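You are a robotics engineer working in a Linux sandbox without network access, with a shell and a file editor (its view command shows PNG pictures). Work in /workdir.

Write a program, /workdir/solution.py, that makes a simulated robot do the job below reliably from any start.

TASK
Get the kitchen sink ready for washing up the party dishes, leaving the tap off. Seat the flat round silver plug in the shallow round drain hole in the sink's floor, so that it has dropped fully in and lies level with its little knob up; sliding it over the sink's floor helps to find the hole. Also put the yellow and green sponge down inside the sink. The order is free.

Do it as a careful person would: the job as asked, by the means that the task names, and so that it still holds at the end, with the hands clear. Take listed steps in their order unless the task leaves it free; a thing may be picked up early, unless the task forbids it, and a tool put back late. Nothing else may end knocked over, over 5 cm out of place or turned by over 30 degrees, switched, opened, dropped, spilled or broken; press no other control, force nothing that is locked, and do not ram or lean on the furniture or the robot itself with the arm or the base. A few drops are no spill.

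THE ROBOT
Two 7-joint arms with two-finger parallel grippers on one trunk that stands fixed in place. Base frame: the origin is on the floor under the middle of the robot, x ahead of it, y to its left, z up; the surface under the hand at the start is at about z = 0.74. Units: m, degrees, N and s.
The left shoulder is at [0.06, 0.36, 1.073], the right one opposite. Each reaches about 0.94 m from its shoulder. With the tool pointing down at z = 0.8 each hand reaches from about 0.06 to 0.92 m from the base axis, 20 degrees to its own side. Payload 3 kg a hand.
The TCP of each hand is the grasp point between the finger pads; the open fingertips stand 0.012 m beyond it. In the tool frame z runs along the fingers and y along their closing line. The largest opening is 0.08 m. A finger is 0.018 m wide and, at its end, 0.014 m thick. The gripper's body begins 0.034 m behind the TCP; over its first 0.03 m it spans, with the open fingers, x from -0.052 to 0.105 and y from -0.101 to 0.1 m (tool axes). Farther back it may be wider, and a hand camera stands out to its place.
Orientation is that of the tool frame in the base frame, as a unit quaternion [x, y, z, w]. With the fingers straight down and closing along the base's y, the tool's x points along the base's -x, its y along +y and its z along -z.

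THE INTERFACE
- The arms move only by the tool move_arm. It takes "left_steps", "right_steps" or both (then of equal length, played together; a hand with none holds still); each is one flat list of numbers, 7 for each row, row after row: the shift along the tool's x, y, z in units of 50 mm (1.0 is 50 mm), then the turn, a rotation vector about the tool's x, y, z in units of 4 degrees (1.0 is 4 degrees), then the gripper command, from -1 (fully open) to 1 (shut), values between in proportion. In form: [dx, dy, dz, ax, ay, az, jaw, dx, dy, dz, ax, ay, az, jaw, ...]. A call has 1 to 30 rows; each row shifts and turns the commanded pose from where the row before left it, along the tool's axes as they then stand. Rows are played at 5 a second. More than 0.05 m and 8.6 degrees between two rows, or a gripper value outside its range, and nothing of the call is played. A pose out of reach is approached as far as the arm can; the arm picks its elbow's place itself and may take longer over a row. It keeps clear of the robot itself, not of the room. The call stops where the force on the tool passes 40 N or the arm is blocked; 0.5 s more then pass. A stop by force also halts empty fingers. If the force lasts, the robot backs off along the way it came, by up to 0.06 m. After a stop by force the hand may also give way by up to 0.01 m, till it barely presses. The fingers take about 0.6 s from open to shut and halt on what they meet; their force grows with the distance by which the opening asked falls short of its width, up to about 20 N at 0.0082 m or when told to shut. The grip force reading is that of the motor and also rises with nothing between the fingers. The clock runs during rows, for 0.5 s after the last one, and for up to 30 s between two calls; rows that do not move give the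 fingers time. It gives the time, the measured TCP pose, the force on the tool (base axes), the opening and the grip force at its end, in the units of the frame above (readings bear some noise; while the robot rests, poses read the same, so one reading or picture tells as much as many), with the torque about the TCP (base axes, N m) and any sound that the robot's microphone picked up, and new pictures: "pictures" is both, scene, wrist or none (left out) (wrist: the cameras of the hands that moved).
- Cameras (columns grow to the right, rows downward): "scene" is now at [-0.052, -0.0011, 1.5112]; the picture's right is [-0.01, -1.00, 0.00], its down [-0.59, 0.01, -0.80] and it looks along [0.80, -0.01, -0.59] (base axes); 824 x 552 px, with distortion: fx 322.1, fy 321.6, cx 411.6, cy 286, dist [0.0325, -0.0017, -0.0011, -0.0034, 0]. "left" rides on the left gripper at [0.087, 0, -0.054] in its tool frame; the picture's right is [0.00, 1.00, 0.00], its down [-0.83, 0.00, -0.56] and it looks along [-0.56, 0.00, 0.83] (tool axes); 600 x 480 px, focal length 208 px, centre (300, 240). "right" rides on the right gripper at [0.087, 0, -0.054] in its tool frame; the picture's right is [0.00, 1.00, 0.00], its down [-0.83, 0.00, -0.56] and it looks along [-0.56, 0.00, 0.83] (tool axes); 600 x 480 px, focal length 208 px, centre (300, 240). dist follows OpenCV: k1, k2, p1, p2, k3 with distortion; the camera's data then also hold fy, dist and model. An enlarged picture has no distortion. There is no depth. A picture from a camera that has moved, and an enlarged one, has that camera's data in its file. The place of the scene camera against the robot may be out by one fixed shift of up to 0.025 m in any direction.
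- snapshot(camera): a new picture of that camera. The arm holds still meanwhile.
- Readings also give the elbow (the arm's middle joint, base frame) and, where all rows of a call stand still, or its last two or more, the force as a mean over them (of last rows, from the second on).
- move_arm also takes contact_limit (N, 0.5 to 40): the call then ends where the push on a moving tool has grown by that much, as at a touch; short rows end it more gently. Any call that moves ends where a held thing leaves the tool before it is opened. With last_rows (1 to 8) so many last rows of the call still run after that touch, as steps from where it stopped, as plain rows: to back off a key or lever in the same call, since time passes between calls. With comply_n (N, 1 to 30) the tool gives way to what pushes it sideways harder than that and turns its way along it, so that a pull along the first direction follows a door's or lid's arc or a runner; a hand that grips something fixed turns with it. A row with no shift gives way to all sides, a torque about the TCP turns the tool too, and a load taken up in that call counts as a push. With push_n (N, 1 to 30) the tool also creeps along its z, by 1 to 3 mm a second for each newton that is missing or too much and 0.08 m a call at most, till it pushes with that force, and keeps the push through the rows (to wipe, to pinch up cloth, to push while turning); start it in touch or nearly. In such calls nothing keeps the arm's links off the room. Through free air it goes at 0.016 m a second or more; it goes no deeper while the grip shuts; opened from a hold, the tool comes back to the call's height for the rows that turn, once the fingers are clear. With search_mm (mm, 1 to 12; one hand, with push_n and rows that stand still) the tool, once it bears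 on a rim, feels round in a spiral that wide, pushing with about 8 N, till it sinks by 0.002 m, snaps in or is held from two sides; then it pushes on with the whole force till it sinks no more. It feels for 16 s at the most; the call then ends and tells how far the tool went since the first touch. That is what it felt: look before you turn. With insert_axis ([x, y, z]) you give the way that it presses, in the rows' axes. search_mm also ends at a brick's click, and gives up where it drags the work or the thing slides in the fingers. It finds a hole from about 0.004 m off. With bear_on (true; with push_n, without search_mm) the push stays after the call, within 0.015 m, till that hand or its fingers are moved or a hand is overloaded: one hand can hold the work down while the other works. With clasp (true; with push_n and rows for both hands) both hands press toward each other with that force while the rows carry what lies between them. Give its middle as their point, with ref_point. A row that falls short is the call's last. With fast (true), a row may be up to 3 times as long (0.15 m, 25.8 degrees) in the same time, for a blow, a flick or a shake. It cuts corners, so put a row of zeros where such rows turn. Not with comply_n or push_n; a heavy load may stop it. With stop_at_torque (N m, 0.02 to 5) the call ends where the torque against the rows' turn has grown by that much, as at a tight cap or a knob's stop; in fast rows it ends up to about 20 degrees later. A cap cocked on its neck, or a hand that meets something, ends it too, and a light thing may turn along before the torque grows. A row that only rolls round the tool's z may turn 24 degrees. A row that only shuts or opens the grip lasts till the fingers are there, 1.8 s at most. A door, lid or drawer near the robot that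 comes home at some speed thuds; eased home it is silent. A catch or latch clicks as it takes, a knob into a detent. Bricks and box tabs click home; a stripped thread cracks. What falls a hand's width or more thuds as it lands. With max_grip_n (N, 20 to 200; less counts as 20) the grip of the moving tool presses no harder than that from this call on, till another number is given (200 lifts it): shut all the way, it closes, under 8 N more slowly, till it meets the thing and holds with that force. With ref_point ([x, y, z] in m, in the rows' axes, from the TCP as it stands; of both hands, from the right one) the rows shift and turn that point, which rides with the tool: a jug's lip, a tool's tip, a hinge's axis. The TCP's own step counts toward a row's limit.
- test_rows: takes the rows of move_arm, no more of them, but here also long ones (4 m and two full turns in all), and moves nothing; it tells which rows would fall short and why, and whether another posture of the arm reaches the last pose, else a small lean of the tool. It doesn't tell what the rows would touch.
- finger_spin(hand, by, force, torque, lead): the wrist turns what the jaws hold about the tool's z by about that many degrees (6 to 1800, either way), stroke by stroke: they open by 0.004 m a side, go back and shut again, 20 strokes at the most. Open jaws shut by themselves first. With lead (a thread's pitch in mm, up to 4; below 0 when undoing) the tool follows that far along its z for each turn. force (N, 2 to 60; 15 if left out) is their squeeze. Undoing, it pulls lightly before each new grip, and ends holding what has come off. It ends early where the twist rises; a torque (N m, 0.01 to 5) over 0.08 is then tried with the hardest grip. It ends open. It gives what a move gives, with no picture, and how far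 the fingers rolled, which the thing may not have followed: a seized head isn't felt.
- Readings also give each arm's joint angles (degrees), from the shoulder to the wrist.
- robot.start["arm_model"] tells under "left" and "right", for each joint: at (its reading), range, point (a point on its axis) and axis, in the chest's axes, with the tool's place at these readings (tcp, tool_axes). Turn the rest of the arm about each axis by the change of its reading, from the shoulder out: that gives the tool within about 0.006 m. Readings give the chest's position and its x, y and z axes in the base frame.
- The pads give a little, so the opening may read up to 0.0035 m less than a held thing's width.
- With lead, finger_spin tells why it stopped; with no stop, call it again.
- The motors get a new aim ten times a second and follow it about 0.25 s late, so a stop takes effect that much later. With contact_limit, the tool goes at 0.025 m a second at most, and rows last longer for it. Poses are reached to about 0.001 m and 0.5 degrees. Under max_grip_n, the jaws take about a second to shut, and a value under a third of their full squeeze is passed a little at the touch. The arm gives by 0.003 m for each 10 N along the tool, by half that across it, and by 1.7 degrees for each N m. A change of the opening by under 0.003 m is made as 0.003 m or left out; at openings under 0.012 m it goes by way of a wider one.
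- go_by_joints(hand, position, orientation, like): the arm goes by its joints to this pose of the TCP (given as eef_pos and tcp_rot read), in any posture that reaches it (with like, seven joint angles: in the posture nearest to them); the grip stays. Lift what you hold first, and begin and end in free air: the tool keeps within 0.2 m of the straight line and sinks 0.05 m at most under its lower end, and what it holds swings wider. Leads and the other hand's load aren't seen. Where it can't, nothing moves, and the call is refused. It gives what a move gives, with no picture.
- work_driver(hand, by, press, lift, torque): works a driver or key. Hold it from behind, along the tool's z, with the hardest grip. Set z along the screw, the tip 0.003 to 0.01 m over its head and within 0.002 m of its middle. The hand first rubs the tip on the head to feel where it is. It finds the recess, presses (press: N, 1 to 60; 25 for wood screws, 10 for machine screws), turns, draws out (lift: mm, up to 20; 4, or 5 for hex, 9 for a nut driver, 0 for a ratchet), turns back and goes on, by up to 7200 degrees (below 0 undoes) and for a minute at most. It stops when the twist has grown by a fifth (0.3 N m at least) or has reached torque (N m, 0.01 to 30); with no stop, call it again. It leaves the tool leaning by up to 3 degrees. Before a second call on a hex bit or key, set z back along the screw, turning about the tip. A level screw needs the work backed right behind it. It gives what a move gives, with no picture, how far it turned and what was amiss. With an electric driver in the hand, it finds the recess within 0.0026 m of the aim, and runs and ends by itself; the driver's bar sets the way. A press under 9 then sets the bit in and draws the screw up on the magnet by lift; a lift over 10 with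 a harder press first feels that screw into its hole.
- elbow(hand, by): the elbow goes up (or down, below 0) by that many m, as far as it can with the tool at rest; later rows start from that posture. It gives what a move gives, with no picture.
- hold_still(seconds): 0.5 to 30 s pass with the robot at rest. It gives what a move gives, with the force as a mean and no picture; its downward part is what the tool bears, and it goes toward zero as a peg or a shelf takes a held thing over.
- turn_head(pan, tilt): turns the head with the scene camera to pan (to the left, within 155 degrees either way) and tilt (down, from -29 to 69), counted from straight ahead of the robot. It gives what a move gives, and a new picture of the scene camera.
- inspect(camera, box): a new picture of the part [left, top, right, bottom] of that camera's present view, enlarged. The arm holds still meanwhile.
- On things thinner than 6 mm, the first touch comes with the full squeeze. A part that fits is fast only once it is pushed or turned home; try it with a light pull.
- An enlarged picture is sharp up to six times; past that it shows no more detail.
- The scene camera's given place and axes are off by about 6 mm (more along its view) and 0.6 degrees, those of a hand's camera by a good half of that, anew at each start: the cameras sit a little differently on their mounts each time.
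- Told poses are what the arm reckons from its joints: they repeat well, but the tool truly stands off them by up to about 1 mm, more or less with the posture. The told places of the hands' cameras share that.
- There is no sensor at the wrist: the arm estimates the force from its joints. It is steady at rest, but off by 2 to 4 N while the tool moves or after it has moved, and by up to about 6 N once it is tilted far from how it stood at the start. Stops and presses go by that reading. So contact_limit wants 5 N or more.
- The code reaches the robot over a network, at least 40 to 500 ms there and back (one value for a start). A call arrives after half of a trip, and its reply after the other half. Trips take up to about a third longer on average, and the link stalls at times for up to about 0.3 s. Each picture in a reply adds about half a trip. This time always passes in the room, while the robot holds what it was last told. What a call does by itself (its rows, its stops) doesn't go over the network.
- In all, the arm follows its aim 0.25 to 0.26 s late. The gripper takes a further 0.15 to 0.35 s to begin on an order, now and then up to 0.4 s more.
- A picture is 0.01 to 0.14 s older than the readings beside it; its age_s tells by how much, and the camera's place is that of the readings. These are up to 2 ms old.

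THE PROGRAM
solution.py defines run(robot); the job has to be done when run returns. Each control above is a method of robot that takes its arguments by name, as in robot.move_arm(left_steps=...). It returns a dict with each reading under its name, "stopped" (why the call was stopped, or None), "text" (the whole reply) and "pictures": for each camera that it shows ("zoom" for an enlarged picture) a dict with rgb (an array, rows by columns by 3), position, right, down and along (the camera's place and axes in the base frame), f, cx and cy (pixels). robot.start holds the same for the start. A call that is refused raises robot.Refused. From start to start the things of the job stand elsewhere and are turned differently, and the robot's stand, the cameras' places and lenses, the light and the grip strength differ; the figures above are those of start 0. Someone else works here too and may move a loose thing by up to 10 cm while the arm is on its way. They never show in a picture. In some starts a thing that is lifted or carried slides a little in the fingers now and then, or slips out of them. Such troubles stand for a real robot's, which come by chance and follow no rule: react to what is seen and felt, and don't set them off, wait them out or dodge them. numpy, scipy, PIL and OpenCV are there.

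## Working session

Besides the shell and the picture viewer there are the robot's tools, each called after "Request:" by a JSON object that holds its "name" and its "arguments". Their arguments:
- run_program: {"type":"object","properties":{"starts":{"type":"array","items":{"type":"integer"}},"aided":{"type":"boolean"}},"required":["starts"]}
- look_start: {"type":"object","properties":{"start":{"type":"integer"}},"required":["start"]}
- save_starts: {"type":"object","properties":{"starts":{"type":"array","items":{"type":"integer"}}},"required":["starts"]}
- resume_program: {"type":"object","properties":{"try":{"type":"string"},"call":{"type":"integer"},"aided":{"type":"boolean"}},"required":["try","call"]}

Start 0 reads:
time: 0.0
left_eef_pos: [0.6523, 0.2027, 1.1327]
left_tcp_rot: [0.0, 1.0, 0.0, -0.001]
left_force: [0.0, 0.0, 0.0]
left_ft_torque: [0.0, 0.0, 0.0]
left_gripper_width: 0.08
left_finger_force: 0.2
left_joint angles: [10.5, 9.6, 4.7, 97.1, -0.8, 73.4, 15.4]
left_elbow: [0.1899, 0.3289, 1.3711]
right_eef_pos: [0.6153, -0.2984, 1.1774]
right_tcp_rot: [0.0, 1.0, 0.0, 0.0]
right_force: [0.0, 0.0, 0.0]
right_ft_torque: [0.0, 0.0, 0.0]
right_gripper_width: 0.08
right_finger_force: 0.0
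right_joint angles: [4.4, -0.8, 1.9, 103.8, 0.0, 77.0, 6.3]
right_elbow: [0.137, -0.351, 1.3901]
chest position: [-0.0001, -0.0001, 1.0732]
chest axes: [[1.0, 0.0, 0.0], [0.0, 1.0, 0.0], [0.0, 0.0, 1.0]]
head pan, tilt: [-0.5, 36.5]
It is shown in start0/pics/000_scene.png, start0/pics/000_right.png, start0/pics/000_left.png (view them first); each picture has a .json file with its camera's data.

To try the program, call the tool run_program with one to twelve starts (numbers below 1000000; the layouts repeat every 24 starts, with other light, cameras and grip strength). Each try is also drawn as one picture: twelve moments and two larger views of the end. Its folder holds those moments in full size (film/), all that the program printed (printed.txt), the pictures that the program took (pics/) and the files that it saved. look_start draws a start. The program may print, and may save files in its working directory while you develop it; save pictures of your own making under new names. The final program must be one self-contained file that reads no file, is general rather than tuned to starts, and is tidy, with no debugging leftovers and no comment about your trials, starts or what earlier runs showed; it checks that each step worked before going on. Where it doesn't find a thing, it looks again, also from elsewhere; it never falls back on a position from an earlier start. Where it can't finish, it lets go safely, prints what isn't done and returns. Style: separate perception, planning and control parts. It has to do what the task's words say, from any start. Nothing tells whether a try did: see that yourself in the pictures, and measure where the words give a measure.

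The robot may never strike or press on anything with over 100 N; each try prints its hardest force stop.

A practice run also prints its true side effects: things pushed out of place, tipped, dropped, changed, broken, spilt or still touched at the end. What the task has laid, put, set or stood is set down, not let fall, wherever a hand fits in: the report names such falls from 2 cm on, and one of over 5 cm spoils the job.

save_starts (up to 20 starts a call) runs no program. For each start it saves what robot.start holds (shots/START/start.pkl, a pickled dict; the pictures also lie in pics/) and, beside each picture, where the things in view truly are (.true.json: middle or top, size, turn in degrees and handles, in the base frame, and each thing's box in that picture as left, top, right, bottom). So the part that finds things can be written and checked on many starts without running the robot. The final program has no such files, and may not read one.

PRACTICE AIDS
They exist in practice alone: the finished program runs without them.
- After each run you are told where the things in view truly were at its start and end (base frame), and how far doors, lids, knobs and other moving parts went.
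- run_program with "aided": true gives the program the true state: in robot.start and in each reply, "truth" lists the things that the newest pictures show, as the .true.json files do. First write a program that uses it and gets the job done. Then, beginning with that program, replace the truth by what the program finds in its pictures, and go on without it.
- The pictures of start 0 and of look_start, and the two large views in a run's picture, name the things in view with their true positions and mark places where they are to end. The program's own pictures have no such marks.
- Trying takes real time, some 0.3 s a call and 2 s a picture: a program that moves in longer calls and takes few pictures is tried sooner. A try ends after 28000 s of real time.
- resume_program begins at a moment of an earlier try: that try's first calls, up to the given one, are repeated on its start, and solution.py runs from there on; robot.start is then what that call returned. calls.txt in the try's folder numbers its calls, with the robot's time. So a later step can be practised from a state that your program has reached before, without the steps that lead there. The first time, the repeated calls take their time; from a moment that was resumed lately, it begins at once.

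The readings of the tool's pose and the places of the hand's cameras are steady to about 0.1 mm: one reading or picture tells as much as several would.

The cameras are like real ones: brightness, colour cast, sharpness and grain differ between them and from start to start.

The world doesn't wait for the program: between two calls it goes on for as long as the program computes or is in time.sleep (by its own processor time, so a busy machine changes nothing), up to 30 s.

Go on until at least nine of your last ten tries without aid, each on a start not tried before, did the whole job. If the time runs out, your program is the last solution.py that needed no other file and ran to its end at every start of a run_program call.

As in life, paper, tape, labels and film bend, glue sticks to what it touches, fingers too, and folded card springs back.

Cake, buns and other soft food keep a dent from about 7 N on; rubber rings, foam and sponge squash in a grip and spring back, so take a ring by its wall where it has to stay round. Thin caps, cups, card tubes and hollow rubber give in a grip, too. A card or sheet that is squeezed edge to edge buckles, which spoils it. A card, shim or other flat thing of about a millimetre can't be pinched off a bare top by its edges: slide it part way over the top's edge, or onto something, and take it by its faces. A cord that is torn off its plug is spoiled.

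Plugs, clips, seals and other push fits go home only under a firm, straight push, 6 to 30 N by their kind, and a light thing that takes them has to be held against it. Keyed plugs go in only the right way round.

```bash
cd /workdir; ls -laR . | head -50; cat start0/pics/*.json; nproc; free -g
```

```text
.:
total 16
drwxr-xr-x  4 agent agent 4096 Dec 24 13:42 .
drwxr-xr-x 22 root  root  4096 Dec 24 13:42 ..
drwxr-xr-x  2 agent agent 4096 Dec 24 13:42 pics
drwxr-xr-x  3 agent agent 4096 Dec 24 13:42 start0

./pics:
total 8
drwxr-xr-x 2 agent agent 4096 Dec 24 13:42 .
drwxr-xr-x 4 agent agent 4096 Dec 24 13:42 ..

./start0:
total 12
drwxr-xr-x 3 agent agent 4096 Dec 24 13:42 .
drwxr-xr-x 4 agent agent 4096 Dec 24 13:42 ..
drwxr-xr-x 2 agent agent 4096 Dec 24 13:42 pics

./start0/pics:
total 1384
drwxr-xr-x 2 agent agent   4096 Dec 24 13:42 .
drwxr-xr-x 3 agent agent   4096 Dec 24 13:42 ..
-rw-r--r-- 1 agent agent    196 Jan  1  1970 000_left.json
-rw-r--r-- 1 agent agent 336209 Jan  1  1970 000_left.png
-rw-r--r-- 1 agent agent    192 Jan  1  1970 000_right.json
-rw-r--r-- 1 agent agent 395107 Jan  1  1970 000_right.png
-rw-r--r-- 1 agent agent    275 Jan  1  1970 000_scene.json
-rw-r--r-- 1 agent agent 656117 Jan  1  1970 000_scene.png
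{"position": [0.5664, 0.2034, 1.1857], "right": [-0.0011, 1.0, -0.0007], "down": [0.8281, 0.0013, 0.5605], "along": [0.5605, 0.0001, -0.8282], "f": 208.4, "cx": 300.0, "cy": 240.0, "age_s": 0.038}{"position": [0.5287, -0.298, 1.2302], "right": [-0.0006, 1.0, 0.0001], "down": [0.827, 0.0004, 0.5622], "along": [0.5622, 0.0004, -0.827], "f": 208.4, "cx": 300.0, "cy": 240.0, "age_s": 0.04}{"position": [-0.052, -0.0011, 1.5112], "right": [-0.0094, -1.0, 0.0], "down": [-0.5946, 0.0056, -0.804], "along": [0.804, -0.0076, -0.5946], "f": 322.1, "cx": 411.6, "cy": 286.0, "fy": 321.6, "dist": [0.0325, -0.0017, -0.0011, -0.0034, 0], "model": "radial", "age_s": 0.014}2
               total        used        free      shared  buff/cache   available
Mem:               3           0           3           0           0           3
Swap:              0           0           0
```

View /workdir/start0/pics/000_scene.png

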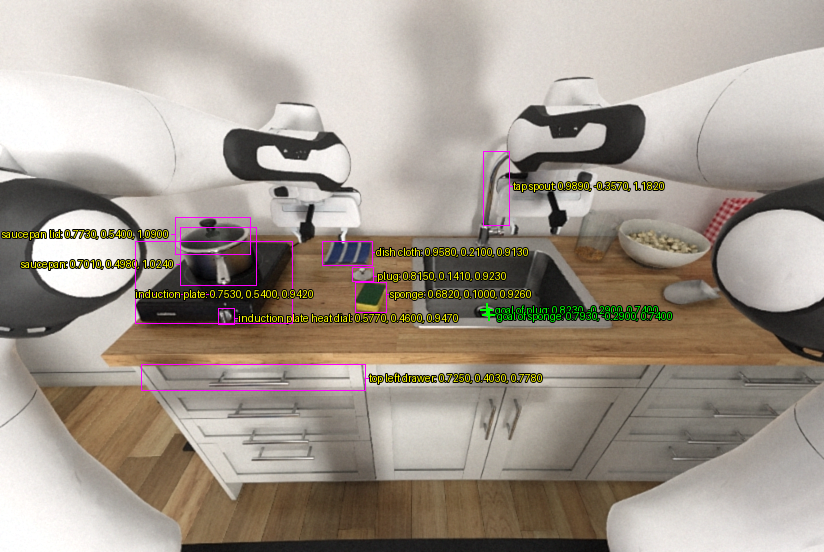

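View /workdir/start0/pics/000_right.png

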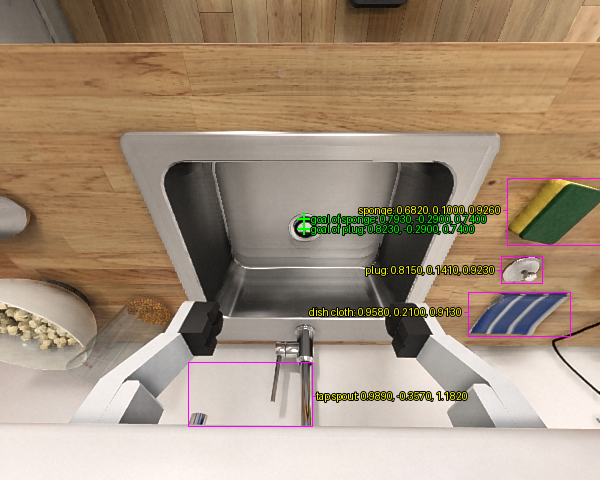

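View /workdir/start0/pics/000_left.png

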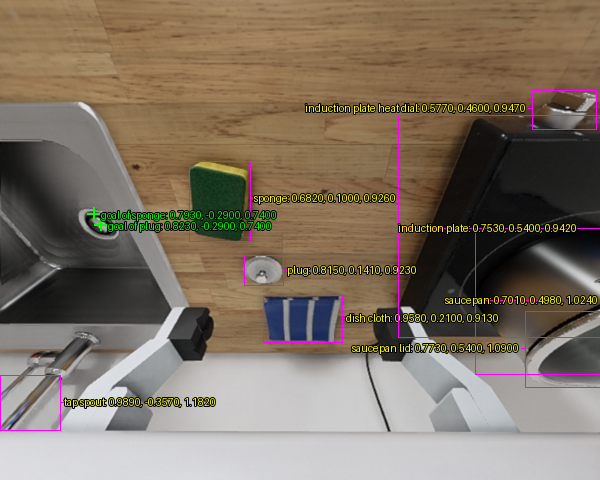

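Request:
{"name": "save_starts", "arguments": {"starts": [0,1,2,3,4,5,6,7,8,9,10,11,12,13,14,15,16,17,18,19]}}

```text
shots/0: start.pkl, pics/000_scene.true.json, pics/000_right.true.json, pics/000_left.true.json
shots/1: start.pkl, pics/000_scene.true.json, pics/000_right.true.json, pics/000_left.true.json
shots/2: start.pkl, pics/000_scene.true.json, pics/000_right.true.json, pics/000_left.true.json
shots/3: start.pkl, pics/000_scene.true.json, pics/000_right.true.json, pics/000_left.true.json
shots/4: start.pkl, pics/000_scene.true.json, pics/000_right.true.json, pics/000_left.true.json
shots/5: start.pkl, pics/000_scene.true.json, pics/000_right.true.json, pics/000_left.true.json
shots/6: start.pkl, pics/000_scene.true.json, pics/000_right.true.json, pics/000_left.true.json
shots/7: start.pkl, pics/000_scene.true.json, pics/000_right.true.json, pics/000_left.true.json
shots/8: start.pkl, pics/000_scene.true.json, pics/000_right.true.json, pics/000_left.true.json
shots/9: start.pkl, pics/000_scene.true.json, pics/000_right.true.json, pics/000_left.true.json
shots/10: start.pkl, pics/000_scene.true.json, pics/000_right.true.json, pics/000_left.true.json
shots/11: start.pkl, pics/000_scene.true.json, pics/000_right.true.json, pics/000_left.true.json
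shots/12: start.pkl, pics/000_scene.true.json, pics/000_right.true.json, pics/000_left.true.json
shots/13: start.pkl, pics/000_scene.true.json, pics/000_right.true.json, pics/000_left.true.json
shots/14: start.pkl, pics/000_scene.true.json, pics/000_right.true.json, pics/000_left.true.json
shots/15: start.pkl, pics/000_scene.true.json, pics/000_right.true.json, pics/000_left.true.json
shots/16: start.pkl, pics/000_scene.true.json, pics/000_right.true.json, pics/000_left.true.json
shots/17: start.pkl, pics/000_scene.true.json, pics/000_right.true.json, pics/000_left.true.json
shots/18: start.pkl, pics/000_scene.true.json, pics/000_right.true.json, pics/000_left.true.json
shots/19: start.pkl, pics/000_scene.true.json, pics/000_right.true.json, pics/000_left.true.json
```

```bash
cd /workdir; ls -R shots/0; cat shots/0/pics/000_scene.true.json; echo; cat shots/0/pics/000_right.true.json; echo; python3 -c "
import pickle
s=pickle.load(open('shots/0/start.pkl','rb'))
for k,v in s.items():
    if k=='pictures':
        for c,p in v.items(): print(c,{a:(b if a!='rgb' else b.shape) for a,b in p.items()})
    else: print(k,':',v)
"; python3 -V; python3 -c "import cv2,scipy,numpy;print(cv2.__version__,scipy.__version__,numpy.__version__)"; pip list 2>/dev/null
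```

```text
shots/0:
pics
start.pkl

shots/0/pics:
000_left.json
000_left.png
000_left.true.json
000_right.json
000_right.png
000_right.true.json
000_scene.json
000_scene.png
000_scene.true.json
{"time_s": 0.0, "things": [{"name": "plug", "centre": [0.815, 0.141, 0.923], "size": [0.068, 0.068, 0.027], "yaw": 96.0, "tilt": 0, "foot_top_z": [0.91, 0.937], "handles": [[0.815, 0.141, 0.932]], "box": [352, 267, 373, 281]}, {"name": "kitchen sink plug hole", "top": [0.823, -0.29, 0.74], "size": [0.024, 0.024], "yaw": -90.0}, {"name": "sponge", "centre": [0.682, 0.1, 0.926], "corners": [[0.645, 0.139, 0.939], [0.632, 0.08, 0.913], [0.719, 0.061, 0.913], [0.732, 0.12, 0.913]], "top_z": 0.942, "box": [355, 282, 386, 312]}, {"name": "sink bowl inside", "top": [0.793, -0.29, 0.74], "size": [0.436, 0.346], "yaw": -90.0}, {"name": "induction plate heat dial", "centre": [0.577, 0.46, 0.947], "handles": [[0.578, 0.46, 0.947]], "moves": "turns", "axis": [-0.98, 0.0, 0.22], "pivot": [0.587, 0.46, 0.944], "now": 210.0, "shut_open": [210.0, 0.0], "box": [218, 308, 234, 324]}, {"name": "saucepan", "centre": [0.701, 0.498, 1.024], "size": [0.344, 0.178, 0.097], "yaw": -150.0, "tilt": 0, "foot_top_z": [0.975, 1.072], "handles": [[0.606, 0.444, 1.06]], "box": [180, 227, 256, 285]}, {"name": "saucepan lid", "centre": [0.773, 0.54, 1.09], "size": [0.18, 0.18, 0.058], "yaw": -150.0, "tilt": 0, "foot_top_z": [1.061, 1.12], "handles": [[0.773, 0.54, 1.113]], "box": [175, 217, 250, 254]}, {"name": "dish cloth", "centre": [0.958, 0.21, 0.913], "corners": [[1.033, 0.283, 0.911], [0.882, 0.287, 0.911], [0.885, 0.136, 0.911], [1.034, 0.134, 0.911]], "top_z": 0.925, "own_corners": [[0.882, 0.287, 0.911], [0.881, 0.28, 0.913], [0.885, 0.281, 0.914], [0.889, 0.284, 0.916]], "lies_open": 0.27, "box": [322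, 241, 372, 265]}, {"name": "tap spout", "centre": [0.989, -0.357, 1.182], "handles": [[0.933, -0.455, 1.146]], "moves": "turns", "axis": [0.0, 0.0, 1.0], "pivot": [1.028, -0.29, 1.002], "now": 60.0, "shut_open": [0.0, 60.0], "box": [483, 151, 509, 225]}, {"name": "induction plate", "centre": [0.753, 0.54, 0.942], "size": [0.29, 0.34, 0.065], "yaw": -90.0, "tilt": 0, "foot_top_z": [0.91, 0.975], "box": [135, 241, 292, 323]}, {"name": "top left drawer", "centre": [0.725, 0.403, 0.778], "handles": [[0.48, 0.403, 0.796]], "moves": "slides", "axis": [-1.0, 0.0, 0.0], "now": 0.0, "shut_open": [0.0, 0.475], "box": [141, 364, 365, 390]}]}
{"time_s": 0.0, "things": [{"name": "plug", "centre": [0.815, 0.141, 0.923], "size": [0.068, 0.068, 0.027], "yaw": 96.0, "tilt": 0, "foot_top_z": [0.91, 0.937], "handles": [[0.815, 0.141, 0.932]], "box": [501, 256, 542, 283]}, {"name": "kitchen sink plug hole", "top": [0.823, -0.29, 0.74], "size": [0.024, 0.024], "yaw": -90.0}, {"name": "sponge", "centre": [0.682, 0.1, 0.926], "corners": [[0.645, 0.139, 0.939], [0.632, 0.08, 0.913], [0.719, 0.061, 0.913], [0.732, 0.12, 0.913]], "top_z": 0.942, "box": [507, 178, 600, 245]}, {"name": "sink bowl inside", "top": [0.793, -0.29, 0.74], "size": [0.436, 0.346], "yaw": -90.0}, {"name": "induction plate heat dial", "centre": [0.577, 0.46, 0.947], "handles": [[0.578, 0.46, 0.947]], "moves": "turns", "axis": [-0.98, 0.0, 0.22], "pivot": [0.587, 0.46, 0.944], "now": 210.0, "shut_open": [210.0, 0.0]}, {"name": "saucepan", "centre": [0.701, 0.498, 1.024], "size": [0.344, 0.178, 0.097], "yaw": -150.0, "tilt": 0, "foot_top_z": [0.975, 1.072], "handles": [[0.606, 0.444, 1.06]]}, {"name": "saucepan lid", "centre": [0.773, 0.54, 1.09], "size": [0.18, 0.18, 0.058], "yaw": -150.0, "tilt": 0, "foot_top_z": [1.061, 1.12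], "handles": [[0.773, 0.54, 1.113]]}, {"name": "dish cloth", "centre": [0.958, 0.21, 0.913], "corners": [[1.033, 0.283, 0.911], [0.882, 0.287, 0.911], [0.885, 0.136, 0.911], [1.034, 0.134, 0.911]], "top_z": 0.925, "own_corners": [[0.882, 0.287, 0.911], [0.881, 0.28, 0.913], [0.885, 0.281, 0.914], [0.889, 0.284, 0.916]], "lies_open": 0.27, "box": [468, 292, 570, 336]}, {"name": "tap spout", "centre": [0.989, -0.357, 1.182], "handles": [[0.933, -0.455, 1.146]], "moves": "turns", "axis": [0.0, 0.0, 1.0], "pivot": [1.028, -0.29, 1.002], "now": 60.0, "shut_open": [0.0, 60.0], "box": [188, 362, 312, 426]}, {"name": "induction plate", "centre": [0.753, 0.54, 0.942], "size": [0.29, 0.34, 0.065], "yaw": -90.0, "tilt": 0, "foot_top_z": [0.91, 0.975]}, {"name": "top left drawer", "centre": [0.725, 0.403, 0.778], "handles": [[0.48, 0.403, 0.796]], "moves": "slides", "axis": [-1.0, 0.0, 0.0], "now": 0.0, "shut_open": [0.0, 0.475]}]}
stopped : None
text : time: 0.0
left_eef_pos: [0.6523, 0.2027, 1.1327]
left_tcp_rot: [0.0, 1.0, 0.0, -0.001]
left_force: [0.0, 0.0, 0.0]
left_ft_torque: [0.0, 0.0, 0.0]
left_gripper_width: 0.08
left_finger_force: 0.2
left_joint angles: [10.5, 9.6, 4.7, 97.1, -0.8, 73.4, 15.4]
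left_elbow: [0.1899, 0.3289, 1.3711]
right_eef_pos: [0.6153, -0.2984, 1.1774]
right_tcp_rot: [0.0, 1.0, 0.0, 0.0]
right_force: [0.0, 0.0, 0.0]
right_ft_torque: [0.0, 0.0, 0.0]
right_gripper_width: 0.08
right_finger_force: 0.0
right_joint angles: [4.4, -0.8, 1.9, 103.8, 0.0, 77.0, 6.3]
right_elbow: [0.137, -0.351, 1.3901]
chest position: [-0.0001, -0.0001, 1.0732]
chest axes: [[1.0, 0.0, 0.0], [0.0, 1.0, 0.0], [0.0, 0.0, 1.0]]
head pan, tilt: [-0.5, 36.5]
time : 0.0
left_eef_pos : [0.6523, 0.2027, 1.1327]
left_tcp_rot : [0.0, 1.0, 0.0, -0.001]
left_force : [0.0, 0.0, 0.0]
left_ft_torque : [0.0, 0.0, 0.0]
left_gripper_width : 0.08
left_finger_force : 0.2
left_joint angles : [10.5, 9.6, 4.7, 97.1, -0.8, 73.4, 15.4]
left_elbow : [0.1899, 0.3289, 1.3711]
right_eef_pos : [0.6153, -0.2984, 1.1774]
right_tcp_rot : [0.0, 1.0, 0.0, 0.0]
right_force : [0.0, 0.0, 0.0]
right_ft_torque : [0.0, 0.0, 0.0]
right_gripper_width : 0.08
right_finger_force : 0.0
right_joint angles : [4.4, -0.8, 1.9, 103.8, 0.0, 77.0, 6.3]
right_elbow : [0.137, -0.351, 1.3901]
chest position : [-0.0001, -0.0001, 1.0732]
chest axes : [[1.0, 0.0, 0.0], [0.0, 1.0, 0.0], [0.0, 0.0, 1.0]]
head pan, tilt : [-0.5, 36.5]
scene {'position': array([-5.2000e-02, -1.1000e-03,  1.5112e+00]), 'right': array([-0.0094, -1.    ,  0.    ]), 'down': array([-0.5946,  0.0056, -0.804 ]), 'along': array([ 0.804 , -0.0076, -0.5946]), 'f': 322.1, 'cx': 411.6, 'cy': 286.0, 'fy': 321.6, 'dist': array([ 0.0325, -0.0017, -0.0011, -0.0034,  0.    ]), 'model': 'radial', 'age_s': 0.014, 'rgb': (552, 824, 3)}
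right {'position': array([ 0.5287, -0.298 ,  1.2302]), 'right': array([-6.e-04,  1.e+00,  1.e-04]), 'down': array([8.270e-01, 4.000e-04, 5.622e-01]), 'along': array([ 5.622e-01,  4.000e-04, -8.270e-01]), 'f': 208.4, 'cx': 300.0, 'cy': 240.0, 'age_s': 0.04, 'rgb': (480, 600, 3)}
left {'position': array([0.5664, 0.2034, 1.1857]), 'right': array([-1.1e-03,  1.0e+00, -7.0e-04]), 'down': array([0.8281, 0.0013, 0.5605]), 'along': array([ 5.605e-01,  1.000e-04, -8.282e-01]), 'f': 208.4, 'cx': 300.0, 'cy': 240.0, 'age_s': 0.038, 'rgb': (480, 600, 3)}
arm_model : {'left': {'at': [10.49, 9.56, 4.73, 97.15, -0.77, 73.4, 15.41], 'range': [[-164.0, 164.0], [-99.0, 99.0], [-164.0, 164.0], [6.0, 174.0], [-164.0, 164.0], [-33.0, 179.0], [-209.0, 119.0]], 'point': [[0.06, 0.36, 0.0], [0.06, 0.36, 0.0], [0.1116, 0.3505, 0.3116], [0.1901, 0.329, 0.298], [0.5679, 0.2263, 0.2668], [0.5679, 0.2263, 0.2668], [0.6526, 0.2029, 0.1597]], 'axis': [[0.0, 0.0, -1.0], [0.182, 0.9833, 0.0], [-0.1632, 0.0302, -0.9861], [0.2613, 0.9652, -0.0137], [-0.9236, 0.2542, 0.2869], [0.2651, 0.9642, -0.0008], [0.0014, 0.0005, 1.0]], 'slides': [False, False, False, False, False, False, False], 'tcp': [0.6524, 0.2028, 0.0597], 'tool_axes': [[-1.0, -0.0006, 0.0014], [-0.0006, 1.0, -0.0005], [-0.0014, -0.0005, -1.0]]}, 'right': {'at': [4.36, -0.82, 1.95, 103.8, 0.03, 77.01, 6.32], 'range': [[-164.0, 164.0], [-99.0, 99.0], [-164.0, 164.0], [6.0, 174.0], [-164.0, 164.0], [-33.0, 179.0], [-209.0, 119.0]], 'point': [[0.06, -0.36, 0.0], [0.06, -0.36, 0.0], [0.0555, -0.3603, 0.316], [0.1375, -0.3513, 0.3172], [0.5278, -0.3082, 0.3113], [0.5278, -0.3082, 0.3113], [0.6153, -0.2985, 0.2043]], 'axis': [[0.0, 0.0, 1.0], [-0.0759, 0.9971, 0.0], [-0.0143, -0.0011, 0.9999], [-0.1098, 0.994, -0.0005], [0.9686, 0.1069, -0.2245], [-0.1097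, 0.994, -0.0001], [0.0002, 0.0, -1.0]], 'slides': [False, False, False, False, False, False, False], 'tcp': [0.6153, -0.2985, 0.1043], 'tool_axes': [[-1.0, 0.0003, -0.0002], [0.0003, 1.0, 0.0], [0.0002, 0.0, -1.0]]}}
Python 3.13.15
4.12.0 1.16.1 2.3.5
```

```bash
cd /workdir; cat > tab.py <<'E'
import pickle,json,sys
for i in range(20):
    s=pickle.load(open(f'shots/{i}/start.pkl','rb'))
    T={}
    for c in ['scene','left','right']:
        for t in json.load(open(f'shots/{i}/pics/000_{c}.true.json'))['things']: T[t['name']]=t
    print(i,'L',s['left_eef_pos'],'R',s['right_eef_pos'],s['head pan, tilt'],s['chest position'])
    for n in ['plug','kitchen sink plug hole','sponge','sink bowl inside','tap spout']:
        t=T.get(n)
        if t: print('   ',n,{k:v for k,v in t.items() if k not in('name','box','moves','axis','tilt')})
    print('    others',[n for n in T if n not in ['plug','kitchen sink plug hole','sponge','sink bowl inside','tap spout']])
E
python3 tab.py
python3 -c "
import cv2,numpy as np
for k in range(5):
    ims=[cv2.imread(f'shots/{i}/pics/000_scene.png') for i in range(4*k,4*k+4)]
    cv2.imwrite(f'/tmp/sc{k}.png',np.vstack([np.hstack(ims[:2]),np.hstack(ims[2:])]))
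"
```

```text
0 L [0.6523, 0.2027, 1.1327] R [0.6153, -0.2984, 1.1774] [-0.5, 36.5] [-0.0001, -0.0001, 1.0732]
    plug {'centre': [0.815, 0.141, 0.923], 'size': [0.068, 0.068, 0.027], 'yaw': 96.0, 'foot_top_z': [0.91, 0.937], 'handles': [[0.815, 0.141, 0.932]]}
    kitchen sink plug hole {'top': [0.823, -0.29, 0.74], 'size': [0.024, 0.024], 'yaw': -90.0}
    sponge {'centre': [0.682, 0.1, 0.926], 'corners': [[0.645, 0.139, 0.939], [0.632, 0.08, 0.913], [0.719, 0.061, 0.913], [0.732, 0.12, 0.913]], 'top_z': 0.942}
    sink bowl inside {'top': [0.793, -0.29, 0.74], 'size': [0.436, 0.346], 'yaw': -90.0}
    tap spout {'centre': [0.989, -0.357, 1.182], 'handles': [[0.933, -0.455, 1.146]], 'pivot': [1.028, -0.29, 1.002], 'now': 60.0, 'shut_open': [0.0, 60.0]}
    others ['induction plate heat dial', 'saucepan', 'saucepan lid', 'dish cloth', 'induction plate', 'top left drawer']
1 L [0.5272, 0.0552, 1.1876] R [0.5932, -0.3645, 1.2074] [5.6, 38.8] [0.0001, 0.0002, 1.0731]
    plug {'centre': [0.597, 0.01, 0.923], 'size': [0.068, 0.068, 0.027], 'yaw': -18.0, 'foot_top_z': [0.91, 0.937], 'handles': [[0.597, 0.01, 0.932]]}
    kitchen sink plug hole {'top': [0.823, -0.39, 0.74], 'size': [0.024, 0.024], 'yaw': -90.0}
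    sponge {'centre': [0.693, 0.14, 0.926], 'corners': [[0.701, 0.193, 0.927], [0.641, 0.127, 0.939], [0.685, 0.087, 0.913], [0.745, 0.153, 0.913]], 'top_z': 0.942}
    sink bowl inside {'top': [0.793, -0.39, 0.74], 'size': [0.436, 0.346], 'yaw': -90.0}
    tap spout {'centre': [0.989, -0.457, 1.182], 'handles': [[0.933, -0.555, 1.146]], 'pivot': [1.028, -0.39, 1.002], 'now': 60.0, 'shut_open': [0.0, 60.0]}
    others ['induction plate heat dial']
2 L [0.5356, 0.1366, 1.1603] R [0.4306, -0.2988, 1.1192] [-8.7, 44.5] [0.0001, -0.0, 1.0731]
    plug {'centre': [0.522, -0.03, 0.923], 'size': [0.068, 0.068, 0.027], 'yaw': -133.0, 'foot_top_z': [0.91, 0.937], 'handles': [[0.522, -0.03, 0.932]]}
    kitchen sink plug hole {'top': [0.823, -0.34, 0.74], 'size': [0.024, 0.024], 'yaw': -90.0}
    sponge {'centre': [0.581, 0.155, 0.926], 'corners': [[0.552, 0.2, 0.927], [0.528, 0.145, 0.913], [0.61, 0.11, 0.913], [0.634, 0.165, 0.913]], 'top_z': 0.942}
    sink bowl inside {'top': [0.793, -0.34, 0.74], 'size': [0.436, 0.346], 'yaw': -90.0}
    others ['induction plate heat dial', 'saucepan', 'saucepan lid']
3 L [0.5341, 0.0253, 1.1604] R [0.4484, -0.2948, 1.1336] [-14.7, 42.9] [-0.0, 0.0002, 1.0733]
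    plug {'centre': [0.63, -0.008, 0.923], 'size': [0.068, 0.068, 0.027], 'yaw': 180.0, 'foot_top_z': [0.91, 0.937], 'handles': [[0.63, -0.008, 0.932]]}
    kitchen sink plug hole {'top': [0.823, -0.39, 0.74], 'size': [0.024, 0.024], 'yaw': -90.0}
    sponge {'centre': [0.77, -0.077, 0.928], 'corners': [[0.767, -0.023, 0.94], [0.722, -0.101, 0.917], [0.774, -0.131, 0.941], [0.819, -0.053, 0.939]], 'top_z': 0.945}
    sink bowl inside {'top': [0.793, -0.39, 0.74], 'size': [0.436, 0.346], 'yaw': -90.0}
    others ['induction plate heat dial']
4 L [0.5569, 0.2057, 1.2265] R [0.5171, -0.2373, 1.217] [-9.1, 47.9] [0.0002, 0.0, 1.073]
    plug {'centre': [0.822, 0.079, 0.923], 'size': [0.068, 0.068, 0.027], 'yaw': 109.0, 'foot_top_z': [0.91, 0.937], 'handles': [[0.822, 0.079, 0.932]]}
    kitchen sink plug hole {'top': [0.823, -0.29, 0.74], 'size': [0.024, 0.024], 'yaw': -90.0}
    sponge {'centre': [0.767, 0.3, 0.926], 'corners': [[0.793, 0.347, 0.913], [0.713, 0.306, 0.913], [0.741, 0.253, 0.913], [0.821, 0.294, 0.939]], 'top_z': 0.942}
    sink bowl inside {'top': [0.793, -0.29, 0.74], 'size': [0.436, 0.346], 'yaw': -90.0}
    others ['induction plate heat dial', 'saucepan lid', 'saucepan']
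5 L [0.5822, 0.1655, 1.1565] R [0.5935, -0.3165, 1.1437] [-12.5, 49.8] [0.0, -0.0, 1.073]
    plug {'centre': [0.659, 0.056, 0.923], 'size': [0.068, 0.068, 0.027], 'yaw': 161.0, 'foot_top_z': [0.91, 0.937], 'handles': [[0.659, 0.056, 0.932]]}
    kitchen sink plug hole {'top': [0.823, -0.34, 0.74], 'size': [0.024, 0.024], 'yaw': -90.0}
    sponge {'centre': [0.692, 0.245, 0.926], 'corners': [[0.719, 0.292, 0.927], [0.659, 0.288, 0.913], [0.665, 0.198, 0.913], [0.725, 0.202, 0.913]], 'top_z': 0.942}
    sink bowl inside {'top': [0.793, -0.34, 0.74], 'size': [0.436, 0.346], 'yaw': -90.0}
    tap spout {'centre': [0.989, -0.407, 1.182], 'handles': [[0.933, -0.505, 1.146]], 'pivot': [1.028, -0.34, 1.002], 'now': 60.0, 'shut_open': [0.0, 60.0]}
    others ['induction plate heat dial', 'saucepan', 'saucepan lid', 'induction plate', 'dish cloth', 'top left drawer']
6 L [0.5403, 0.1237, 1.215] R [0.5504, -0.3509, 1.1664] [2.5, 32.5] [0.0, 0.0001, 1.073]
    plug {'centre': [0.649, 0.158, 0.923], 'size': [0.068, 0.068, 0.027], 'yaw': 163.0, 'foot_top_z': [0.91, 0.937], 'handles': [[0.649, 0.158, 0.932]]}
    kitchen sink plug hole {'top': [0.823, -0.39, 0.74], 'size': [0.024, 0.024], 'yaw': -90.0}
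    sponge {'centre': [0.575, -0.008, 0.926], 'corners': [[0.551, 0.04, 0.927], [0.54, -0.049, 0.913], [0.599, -0.056, 0.927], [0.61, 0.033, 0.939]], 'top_z': 0.942}
    sink bowl inside {'top': [0.793, -0.39, 0.74], 'size': [0.436, 0.346], 'yaw': -90.0}
    others ['induction plate heat dial', 'saucepan lid', 'saucepan']
7 L [0.3454, 0.4926, 1.1235] R [0.478, 0.0832, 1.1985] [13.8, 41.3] [-0.0002, -0.0002, 1.0731]
    plug {'centre': [0.458, 0.489, 0.923], 'size': [0.068, 0.068, 0.027], 'yaw': -148.0, 'foot_top_z': [0.91, 0.937], 'handles': [[0.458, 0.489, 0.932]]}
    kitchen sink plug hole {'top': [0.822, 0.342, 0.74], 'size': [0.024, 0.024], 'yaw': -45.0}
    sponge {'centre': [0.3, 0.499, 0.926], 'corners': [[0.251, 0.522, 0.913], [0.26, 0.463, 0.927], [0.349, 0.476, 0.939], [0.34, 0.535, 0.913]], 'top_z': 0.942}
    sink bowl inside {'top': [0.801, 0.32, 0.74], 'size': [0.436, 0.346], 'yaw': -45.0}
    others ['induction plate heat dial', 'saucepan', 'dish cloth', 'saucepan lid', 'top left drawer']
8 L [0.6118, 0.1608, 1.1441] R [0.4739, -0.2929, 1.1322] [-3.8, 43.8] [-0.0001, 0.0002, 1.0729]
    plug {'centre': [0.784, 0.097, 0.923], 'size': [0.068, 0.068, 0.027], 'yaw': -108.0, 'foot_top_z': [0.91, 0.937], 'handles': [[0.784, 0.097, 0.932]]}
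    kitchen sink plug hole {'top': [0.823, -0.39, 0.74], 'size': [0.024, 0.024], 'yaw': -90.0}
    sponge {'centre': [0.614, 0.119, 0.926], 'corners': [[0.631, 0.17, 0.913], [0.573, 0.154, 0.913], [0.597, 0.068, 0.927], [0.655, 0.084, 0.913]], 'top_z': 0.942}
    sink bowl inside {'top': [0.793, -0.39, 0.74], 'size': [0.436, 0.346], 'yaw': -90.0}
    others ['induction plate heat dial', 'saucepan', 'saucepan lid', 'induction plate', 'top left drawer', 'dish cloth']
9 L [0.5749, 0.1763, 1.1843] R [0.5655, -0.2754, 1.1502] [5.0, 33.0] [0.0001, 0.0001, 1.0729]
    plug {'centre': [0.835, 0.157, 0.923], 'size': [0.068, 0.068, 0.027], 'yaw': -105.0, 'foot_top_z': [0.91, 0.937], 'handles': [[0.835, 0.157, 0.932]]}
    kitchen sink plug hole {'top': [0.823, -0.29, 0.74], 'size': [0.024, 0.024], 'yaw': -90.0}
    sponge {'centre': [0.551, 0.288, 0.926], 'corners': [[0.536, 0.34, 0.913], [0.497, 0.294, 0.927], [0.566, 0.236, 0.939], [0.605, 0.282, 0.913]], 'top_z': 0.942}
    sink bowl inside {'top': [0.793, -0.29, 0.74], 'size': [0.436, 0.346], 'yaw': -90.0}
    tap spout {'centre': [0.989, -0.357, 1.182], 'handles': [[0.933, -0.455, 1.146]], 'pivot': [1.028, -0.29, 1.002], 'now': 60.0, 'shut_open': [0.0, 60.0]}
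    others ['induction plate heat dial', 'saucepan lid', 'saucepan']
10 L [0.5831, 0.1827, 1.1925] R [0.5111, -0.263, 1.1757] [3.5, 37.0] [-0.0001, -0.0001, 1.0729]
    plug {'centre': [0.677, 0.239, 0.923], 'size': [0.068, 0.068, 0.027], 'yaw': 13.0, 'foot_top_z': [0.91, 0.937], 'handles': [[0.677, 0.239, 0.932]]}
    kitchen sink plug hole {'top': [0.823, -0.34, 0.74], 'size': [0.024, 0.024], 'yaw': -90.0}
    sponge {'centre': [0.566, 0.185, 0.926], 'corners': [[0.557, 0.238, 0.913], [0.52, 0.157, 0.939], [0.575, 0.132, 0.913], [0.612, 0.213, 0.913]], 'top_z': 0.942}
    sink bowl inside {'top': [0.793, -0.34, 0.74], 'size': [0.436, 0.346], 'yaw': -90.0}
    others ['induction plate heat dial', 'saucepan lid', 'saucepan', 'induction plate']
11 L [0.5826, 0.1713, 1.1663] R [0.5046, -0.2567, 1.1891] [-4.1, 44.7] [0.0, 0.0001, 1.073]
    plug {'centre': [0.729, 0.037, 0.923], 'size': [0.068, 0.068, 0.027], 'yaw': 145.0, 'foot_top_z': [0.91, 0.937], 'handles': [[0.729, 0.037, 0.932]]}
    kitchen sink plug hole {'top': [0.823, -0.29, 0.74], 'size': [0.024, 0.024], 'yaw': -90.0}
    sponge {'centre': [0.553, 0.229, 0.926], 'corners': [[0.529, 0.277, 0.913], [0.518, 0.188, 0.913], [0.577, 0.181, 0.927], [0.588, 0.27, 0.939]], 'top_z': 0.942}
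    sink bowl inside {'top': [0.793, -0.29, 0.74], 'size': [0.436, 0.346], 'yaw': -90.0}
    others ['induction plate heat dial', 'saucepan', 'saucepan lid']
12 L [0.6452, 0.131, 1.1606] R [0.5179, -0.289, 1.1375] [-15.3, 52.4] [-0.0, 0.0001, 1.0728]
    plug {'centre': [0.566, 0.134, 0.923], 'size': [0.068, 0.068, 0.027], 'yaw': -14.0, 'foot_top_z': [0.91, 0.937], 'handles': [[0.566, 0.134, 0.932]]}
    kitchen sink plug hole {'top': [0.823, -0.34, 0.74], 'size': [0.024, 0.024], 'yaw': -90.0}
    sponge {'centre': [0.751, 0.128, 0.926], 'corners': [[0.741, 0.181, 0.939], [0.698, 0.139, 0.913], [0.761, 0.075, 0.913], [0.804, 0.117, 0.927]], 'top_z': 0.942}
    sink bowl inside {'top': [0.793, -0.34, 0.74], 'size': [0.436, 0.346], 'yaw': -90.0}
    others ['induction plate heat dial', 'saucepan lid', 'saucepan', 'dish cloth', 'induction plate', 'top left drawer']
13 L [0.5656, 0.1427, 1.1711] R [0.478, -0.2784, 1.1849] [-7.7, 40.1] [-0.0001, -0.0001, 1.073]
    plug {'centre': [0.695, 0.055, 0.923], 'size': [0.068, 0.068, 0.027], 'yaw': -118.0, 'foot_top_z': [0.91, 0.937], 'handles': [[0.695, 0.055, 0.932]]}
    kitchen sink plug hole {'top': [0.823, -0.34, 0.74], 'size': [0.024, 0.024], 'yaw': -90.0}
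    sponge {'centre': [0.54, 0.155, 0.926], 'corners': [[0.562, 0.204, 0.913], [0.503, 0.194, 0.913], [0.518, 0.106, 0.927], [0.577, 0.116, 0.913]], 'top_z': 0.942}
    sink bowl inside {'top': [0.793, -0.34, 0.74], 'size': [0.436, 0.346], 'yaw': -90.0}
    others ['induction plate heat dial', 'saucepan', 'saucepan lid']
14 L [0.6341, 0.2406, 1.2144] R [0.4732, -0.2255, 1.1722] [5.7, 42.7] [-0.0001, -0.0003, 1.073]
    plug {'centre': [0.656, 0.048, 0.923], 'size': [0.068, 0.068, 0.027], 'yaw': -115.0, 'foot_top_z': [0.91, 0.937], 'handles': [[0.656, 0.048, 0.932]]}
    kitchen sink plug hole {'top': [0.823, -0.29, 0.74], 'size': [0.024, 0.024], 'yaw': -90.0}
    sponge {'centre': [0.763, 0.124, 0.926], 'corners': [[0.789, 0.171, 0.939], [0.729, 0.166, 0.913], [0.737, 0.077, 0.913], [0.797, 0.082, 0.927]], 'top_z': 0.942}
    sink bowl inside {'top': [0.793, -0.29, 0.74], 'size': [0.436, 0.346], 'yaw': -90.0}
    others ['induction plate heat dial', 'saucepan lid', 'saucepan', 'induction plate', 'dish cloth']
15 L [0.5456, 0.2037, 1.183] R [0.4274, -0.2895, 1.1634] [-14.6, 55.5] [-0.0, 0.0001, 1.0729]
    plug {'centre': [0.588, 0.079, 0.923], 'size': [0.068, 0.068, 0.027], 'yaw': 6.0, 'foot_top_z': [0.91, 0.937], 'handles': [[0.588, 0.079, 0.932]]}
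    kitchen sink plug hole {'top': [0.823, -0.34, 0.74], 'size': [0.024, 0.024], 'yaw': -90.0}
    sponge {'centre': [0.638, 0.222, 0.926], 'corners': [[0.645, 0.275, 0.913], [0.586, 0.208, 0.927], [0.631, 0.169, 0.913], [0.69, 0.236, 0.913]], 'top_z': 0.942}
    sink bowl inside {'top': [0.793, -0.34, 0.74], 'size': [0.436, 0.346], 'yaw': -90.0}
    others ['induction plate heat dial', 'saucepan lid', 'saucepan', 'induction plate']
16 L [0.4335, 0.5514, 1.13] R [0.5039, -0.4017, 1.1646] [-7.3, 39.4] [-0.0001, -0.0001, 1.073]
    plug {'centre': [0.762, -0.011, 0.923], 'size': [0.068, 0.068, 0.027], 'yaw': -14.0, 'foot_top_z': [0.91, 0.937], 'handles': [[0.762, -0.011, 0.932]]}
    kitchen sink plug hole {'top': [0.823, -0.39, 0.74], 'size': [0.024, 0.024], 'yaw': -90.0}
    sponge {'centre': [0.558, -0.04, 0.926], 'corners': [[0.536, 0.009, 0.913], [0.504, -0.041, 0.913], [0.579, -0.089, 0.927], [0.612, -0.039, 0.913]], 'top_z': 0.942}
    sink bowl inside {'top': [0.793, -0.39, 0.74], 'size': [0.436, 0.346], 'yaw': -90.0}
    others ['induction plate heat dial', 'saucepan', 'saucepan lid', 'induction plate']
17 L [0.5338, 0.1422, 1.1622] R [0.5696, -0.4041, 1.1773] [-22.9, 39.6] [0.0001, 0.0001, 1.073]
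    plug {'centre': [0.758, 0.111, 0.923], 'size': [0.068, 0.068, 0.027], 'yaw': 57.0, 'foot_top_z': [0.91, 0.937], 'handles': [[0.758, 0.111, 0.932]]}
    kitchen sink plug hole {'top': [0.823, -0.34, 0.74], 'size': [0.024, 0.024], 'yaw': -90.0}
    sponge {'centre': [0.61, 0.13, 0.926], 'corners': [[0.573, 0.169, 0.913], [0.56, 0.111, 0.927], [0.647, 0.091, 0.939], [0.66, 0.149, 0.913]], 'top_z': 0.942}
    sink bowl inside {'top': [0.793, -0.34, 0.74], 'size': [0.436, 0.346], 'yaw': -90.0}
    tap spout {'centre': [0.989, -0.407, 1.182], 'handles': [[0.933, -0.505, 1.146]], 'pivot': [1.028, -0.34, 1.002], 'now': 60.0, 'shut_open': [0.0, 60.0]}
    others ['induction plate heat dial', 'saucepan', 'saucepan lid']
18 L [0.5883, 0.1882, 1.1982] R [0.4808, -0.299, 1.1752] [7.4, 31.5] [-0.0, 0.0001, 1.0731]
    plug {'centre': [0.931, -0.047, 0.923], 'size': [0.068, 0.068, 0.027], 'yaw': 98.0, 'foot_top_z': [0.91, 0.937], 'handles': [[0.931, -0.047, 0.932]]}
    kitchen sink plug hole {'top': [0.823, -0.39, 0.74], 'size': [0.024, 0.024], 'yaw': -90.0}
    sponge {'centre': [0.778, 0.208, 0.926], 'corners': [[0.787, 0.261, 0.913], [0.733, 0.237, 0.913], [0.769, 0.155, 0.939], [0.823, 0.179, 0.913]], 'top_z': 0.942}
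    sink bowl inside {'top': [0.793, -0.39, 0.74], 'size': [0.436, 0.346], 'yaw': -90.0}
    others ['induction plate heat dial', 'saucepan lid', 'saucepan', 'induction plate']
19 L [0.507, 0.1137, 1.1584] R [0.576, -0.3632, 1.2192] [-3.0, 32.7] [-0.0001, 0.0002, 1.0731]
    plug {'centre': [0.657, 0.135, 0.923], 'size': [0.068, 0.068, 0.027], 'yaw': -141.0, 'foot_top_z': [0.91, 0.937], 'handles': [[0.657, 0.135, 0.932]]}
    kitchen sink plug hole {'top': [0.823, -0.39, 0.74], 'size': [0.024, 0.024], 'yaw': -90.0}
    sponge {'centre': [0.681, -0.059, 0.926], 'corners': [[0.644, -0.019, 0.913], [0.631, -0.078, 0.927], [0.718, -0.099, 0.939], [0.732, -0.04, 0.927]], 'top_z': 0.942}
    sink bowl inside {'top': [0.793, -0.39, 0.74], 'size': [0.436, 0.346], 'yaw': -90.0}
    tap spout {'centre': [0.989, -0.457, 1.182], 'handles': [[0.933, -0.555, 1.146]], 'pivot': [1.028, -0.39, 1.002], 'now': 60.0, 'shut_open': [0.0, 60.0]}
    others ['induction plate heat dial', 'saucepan', 'saucepan lid']
```

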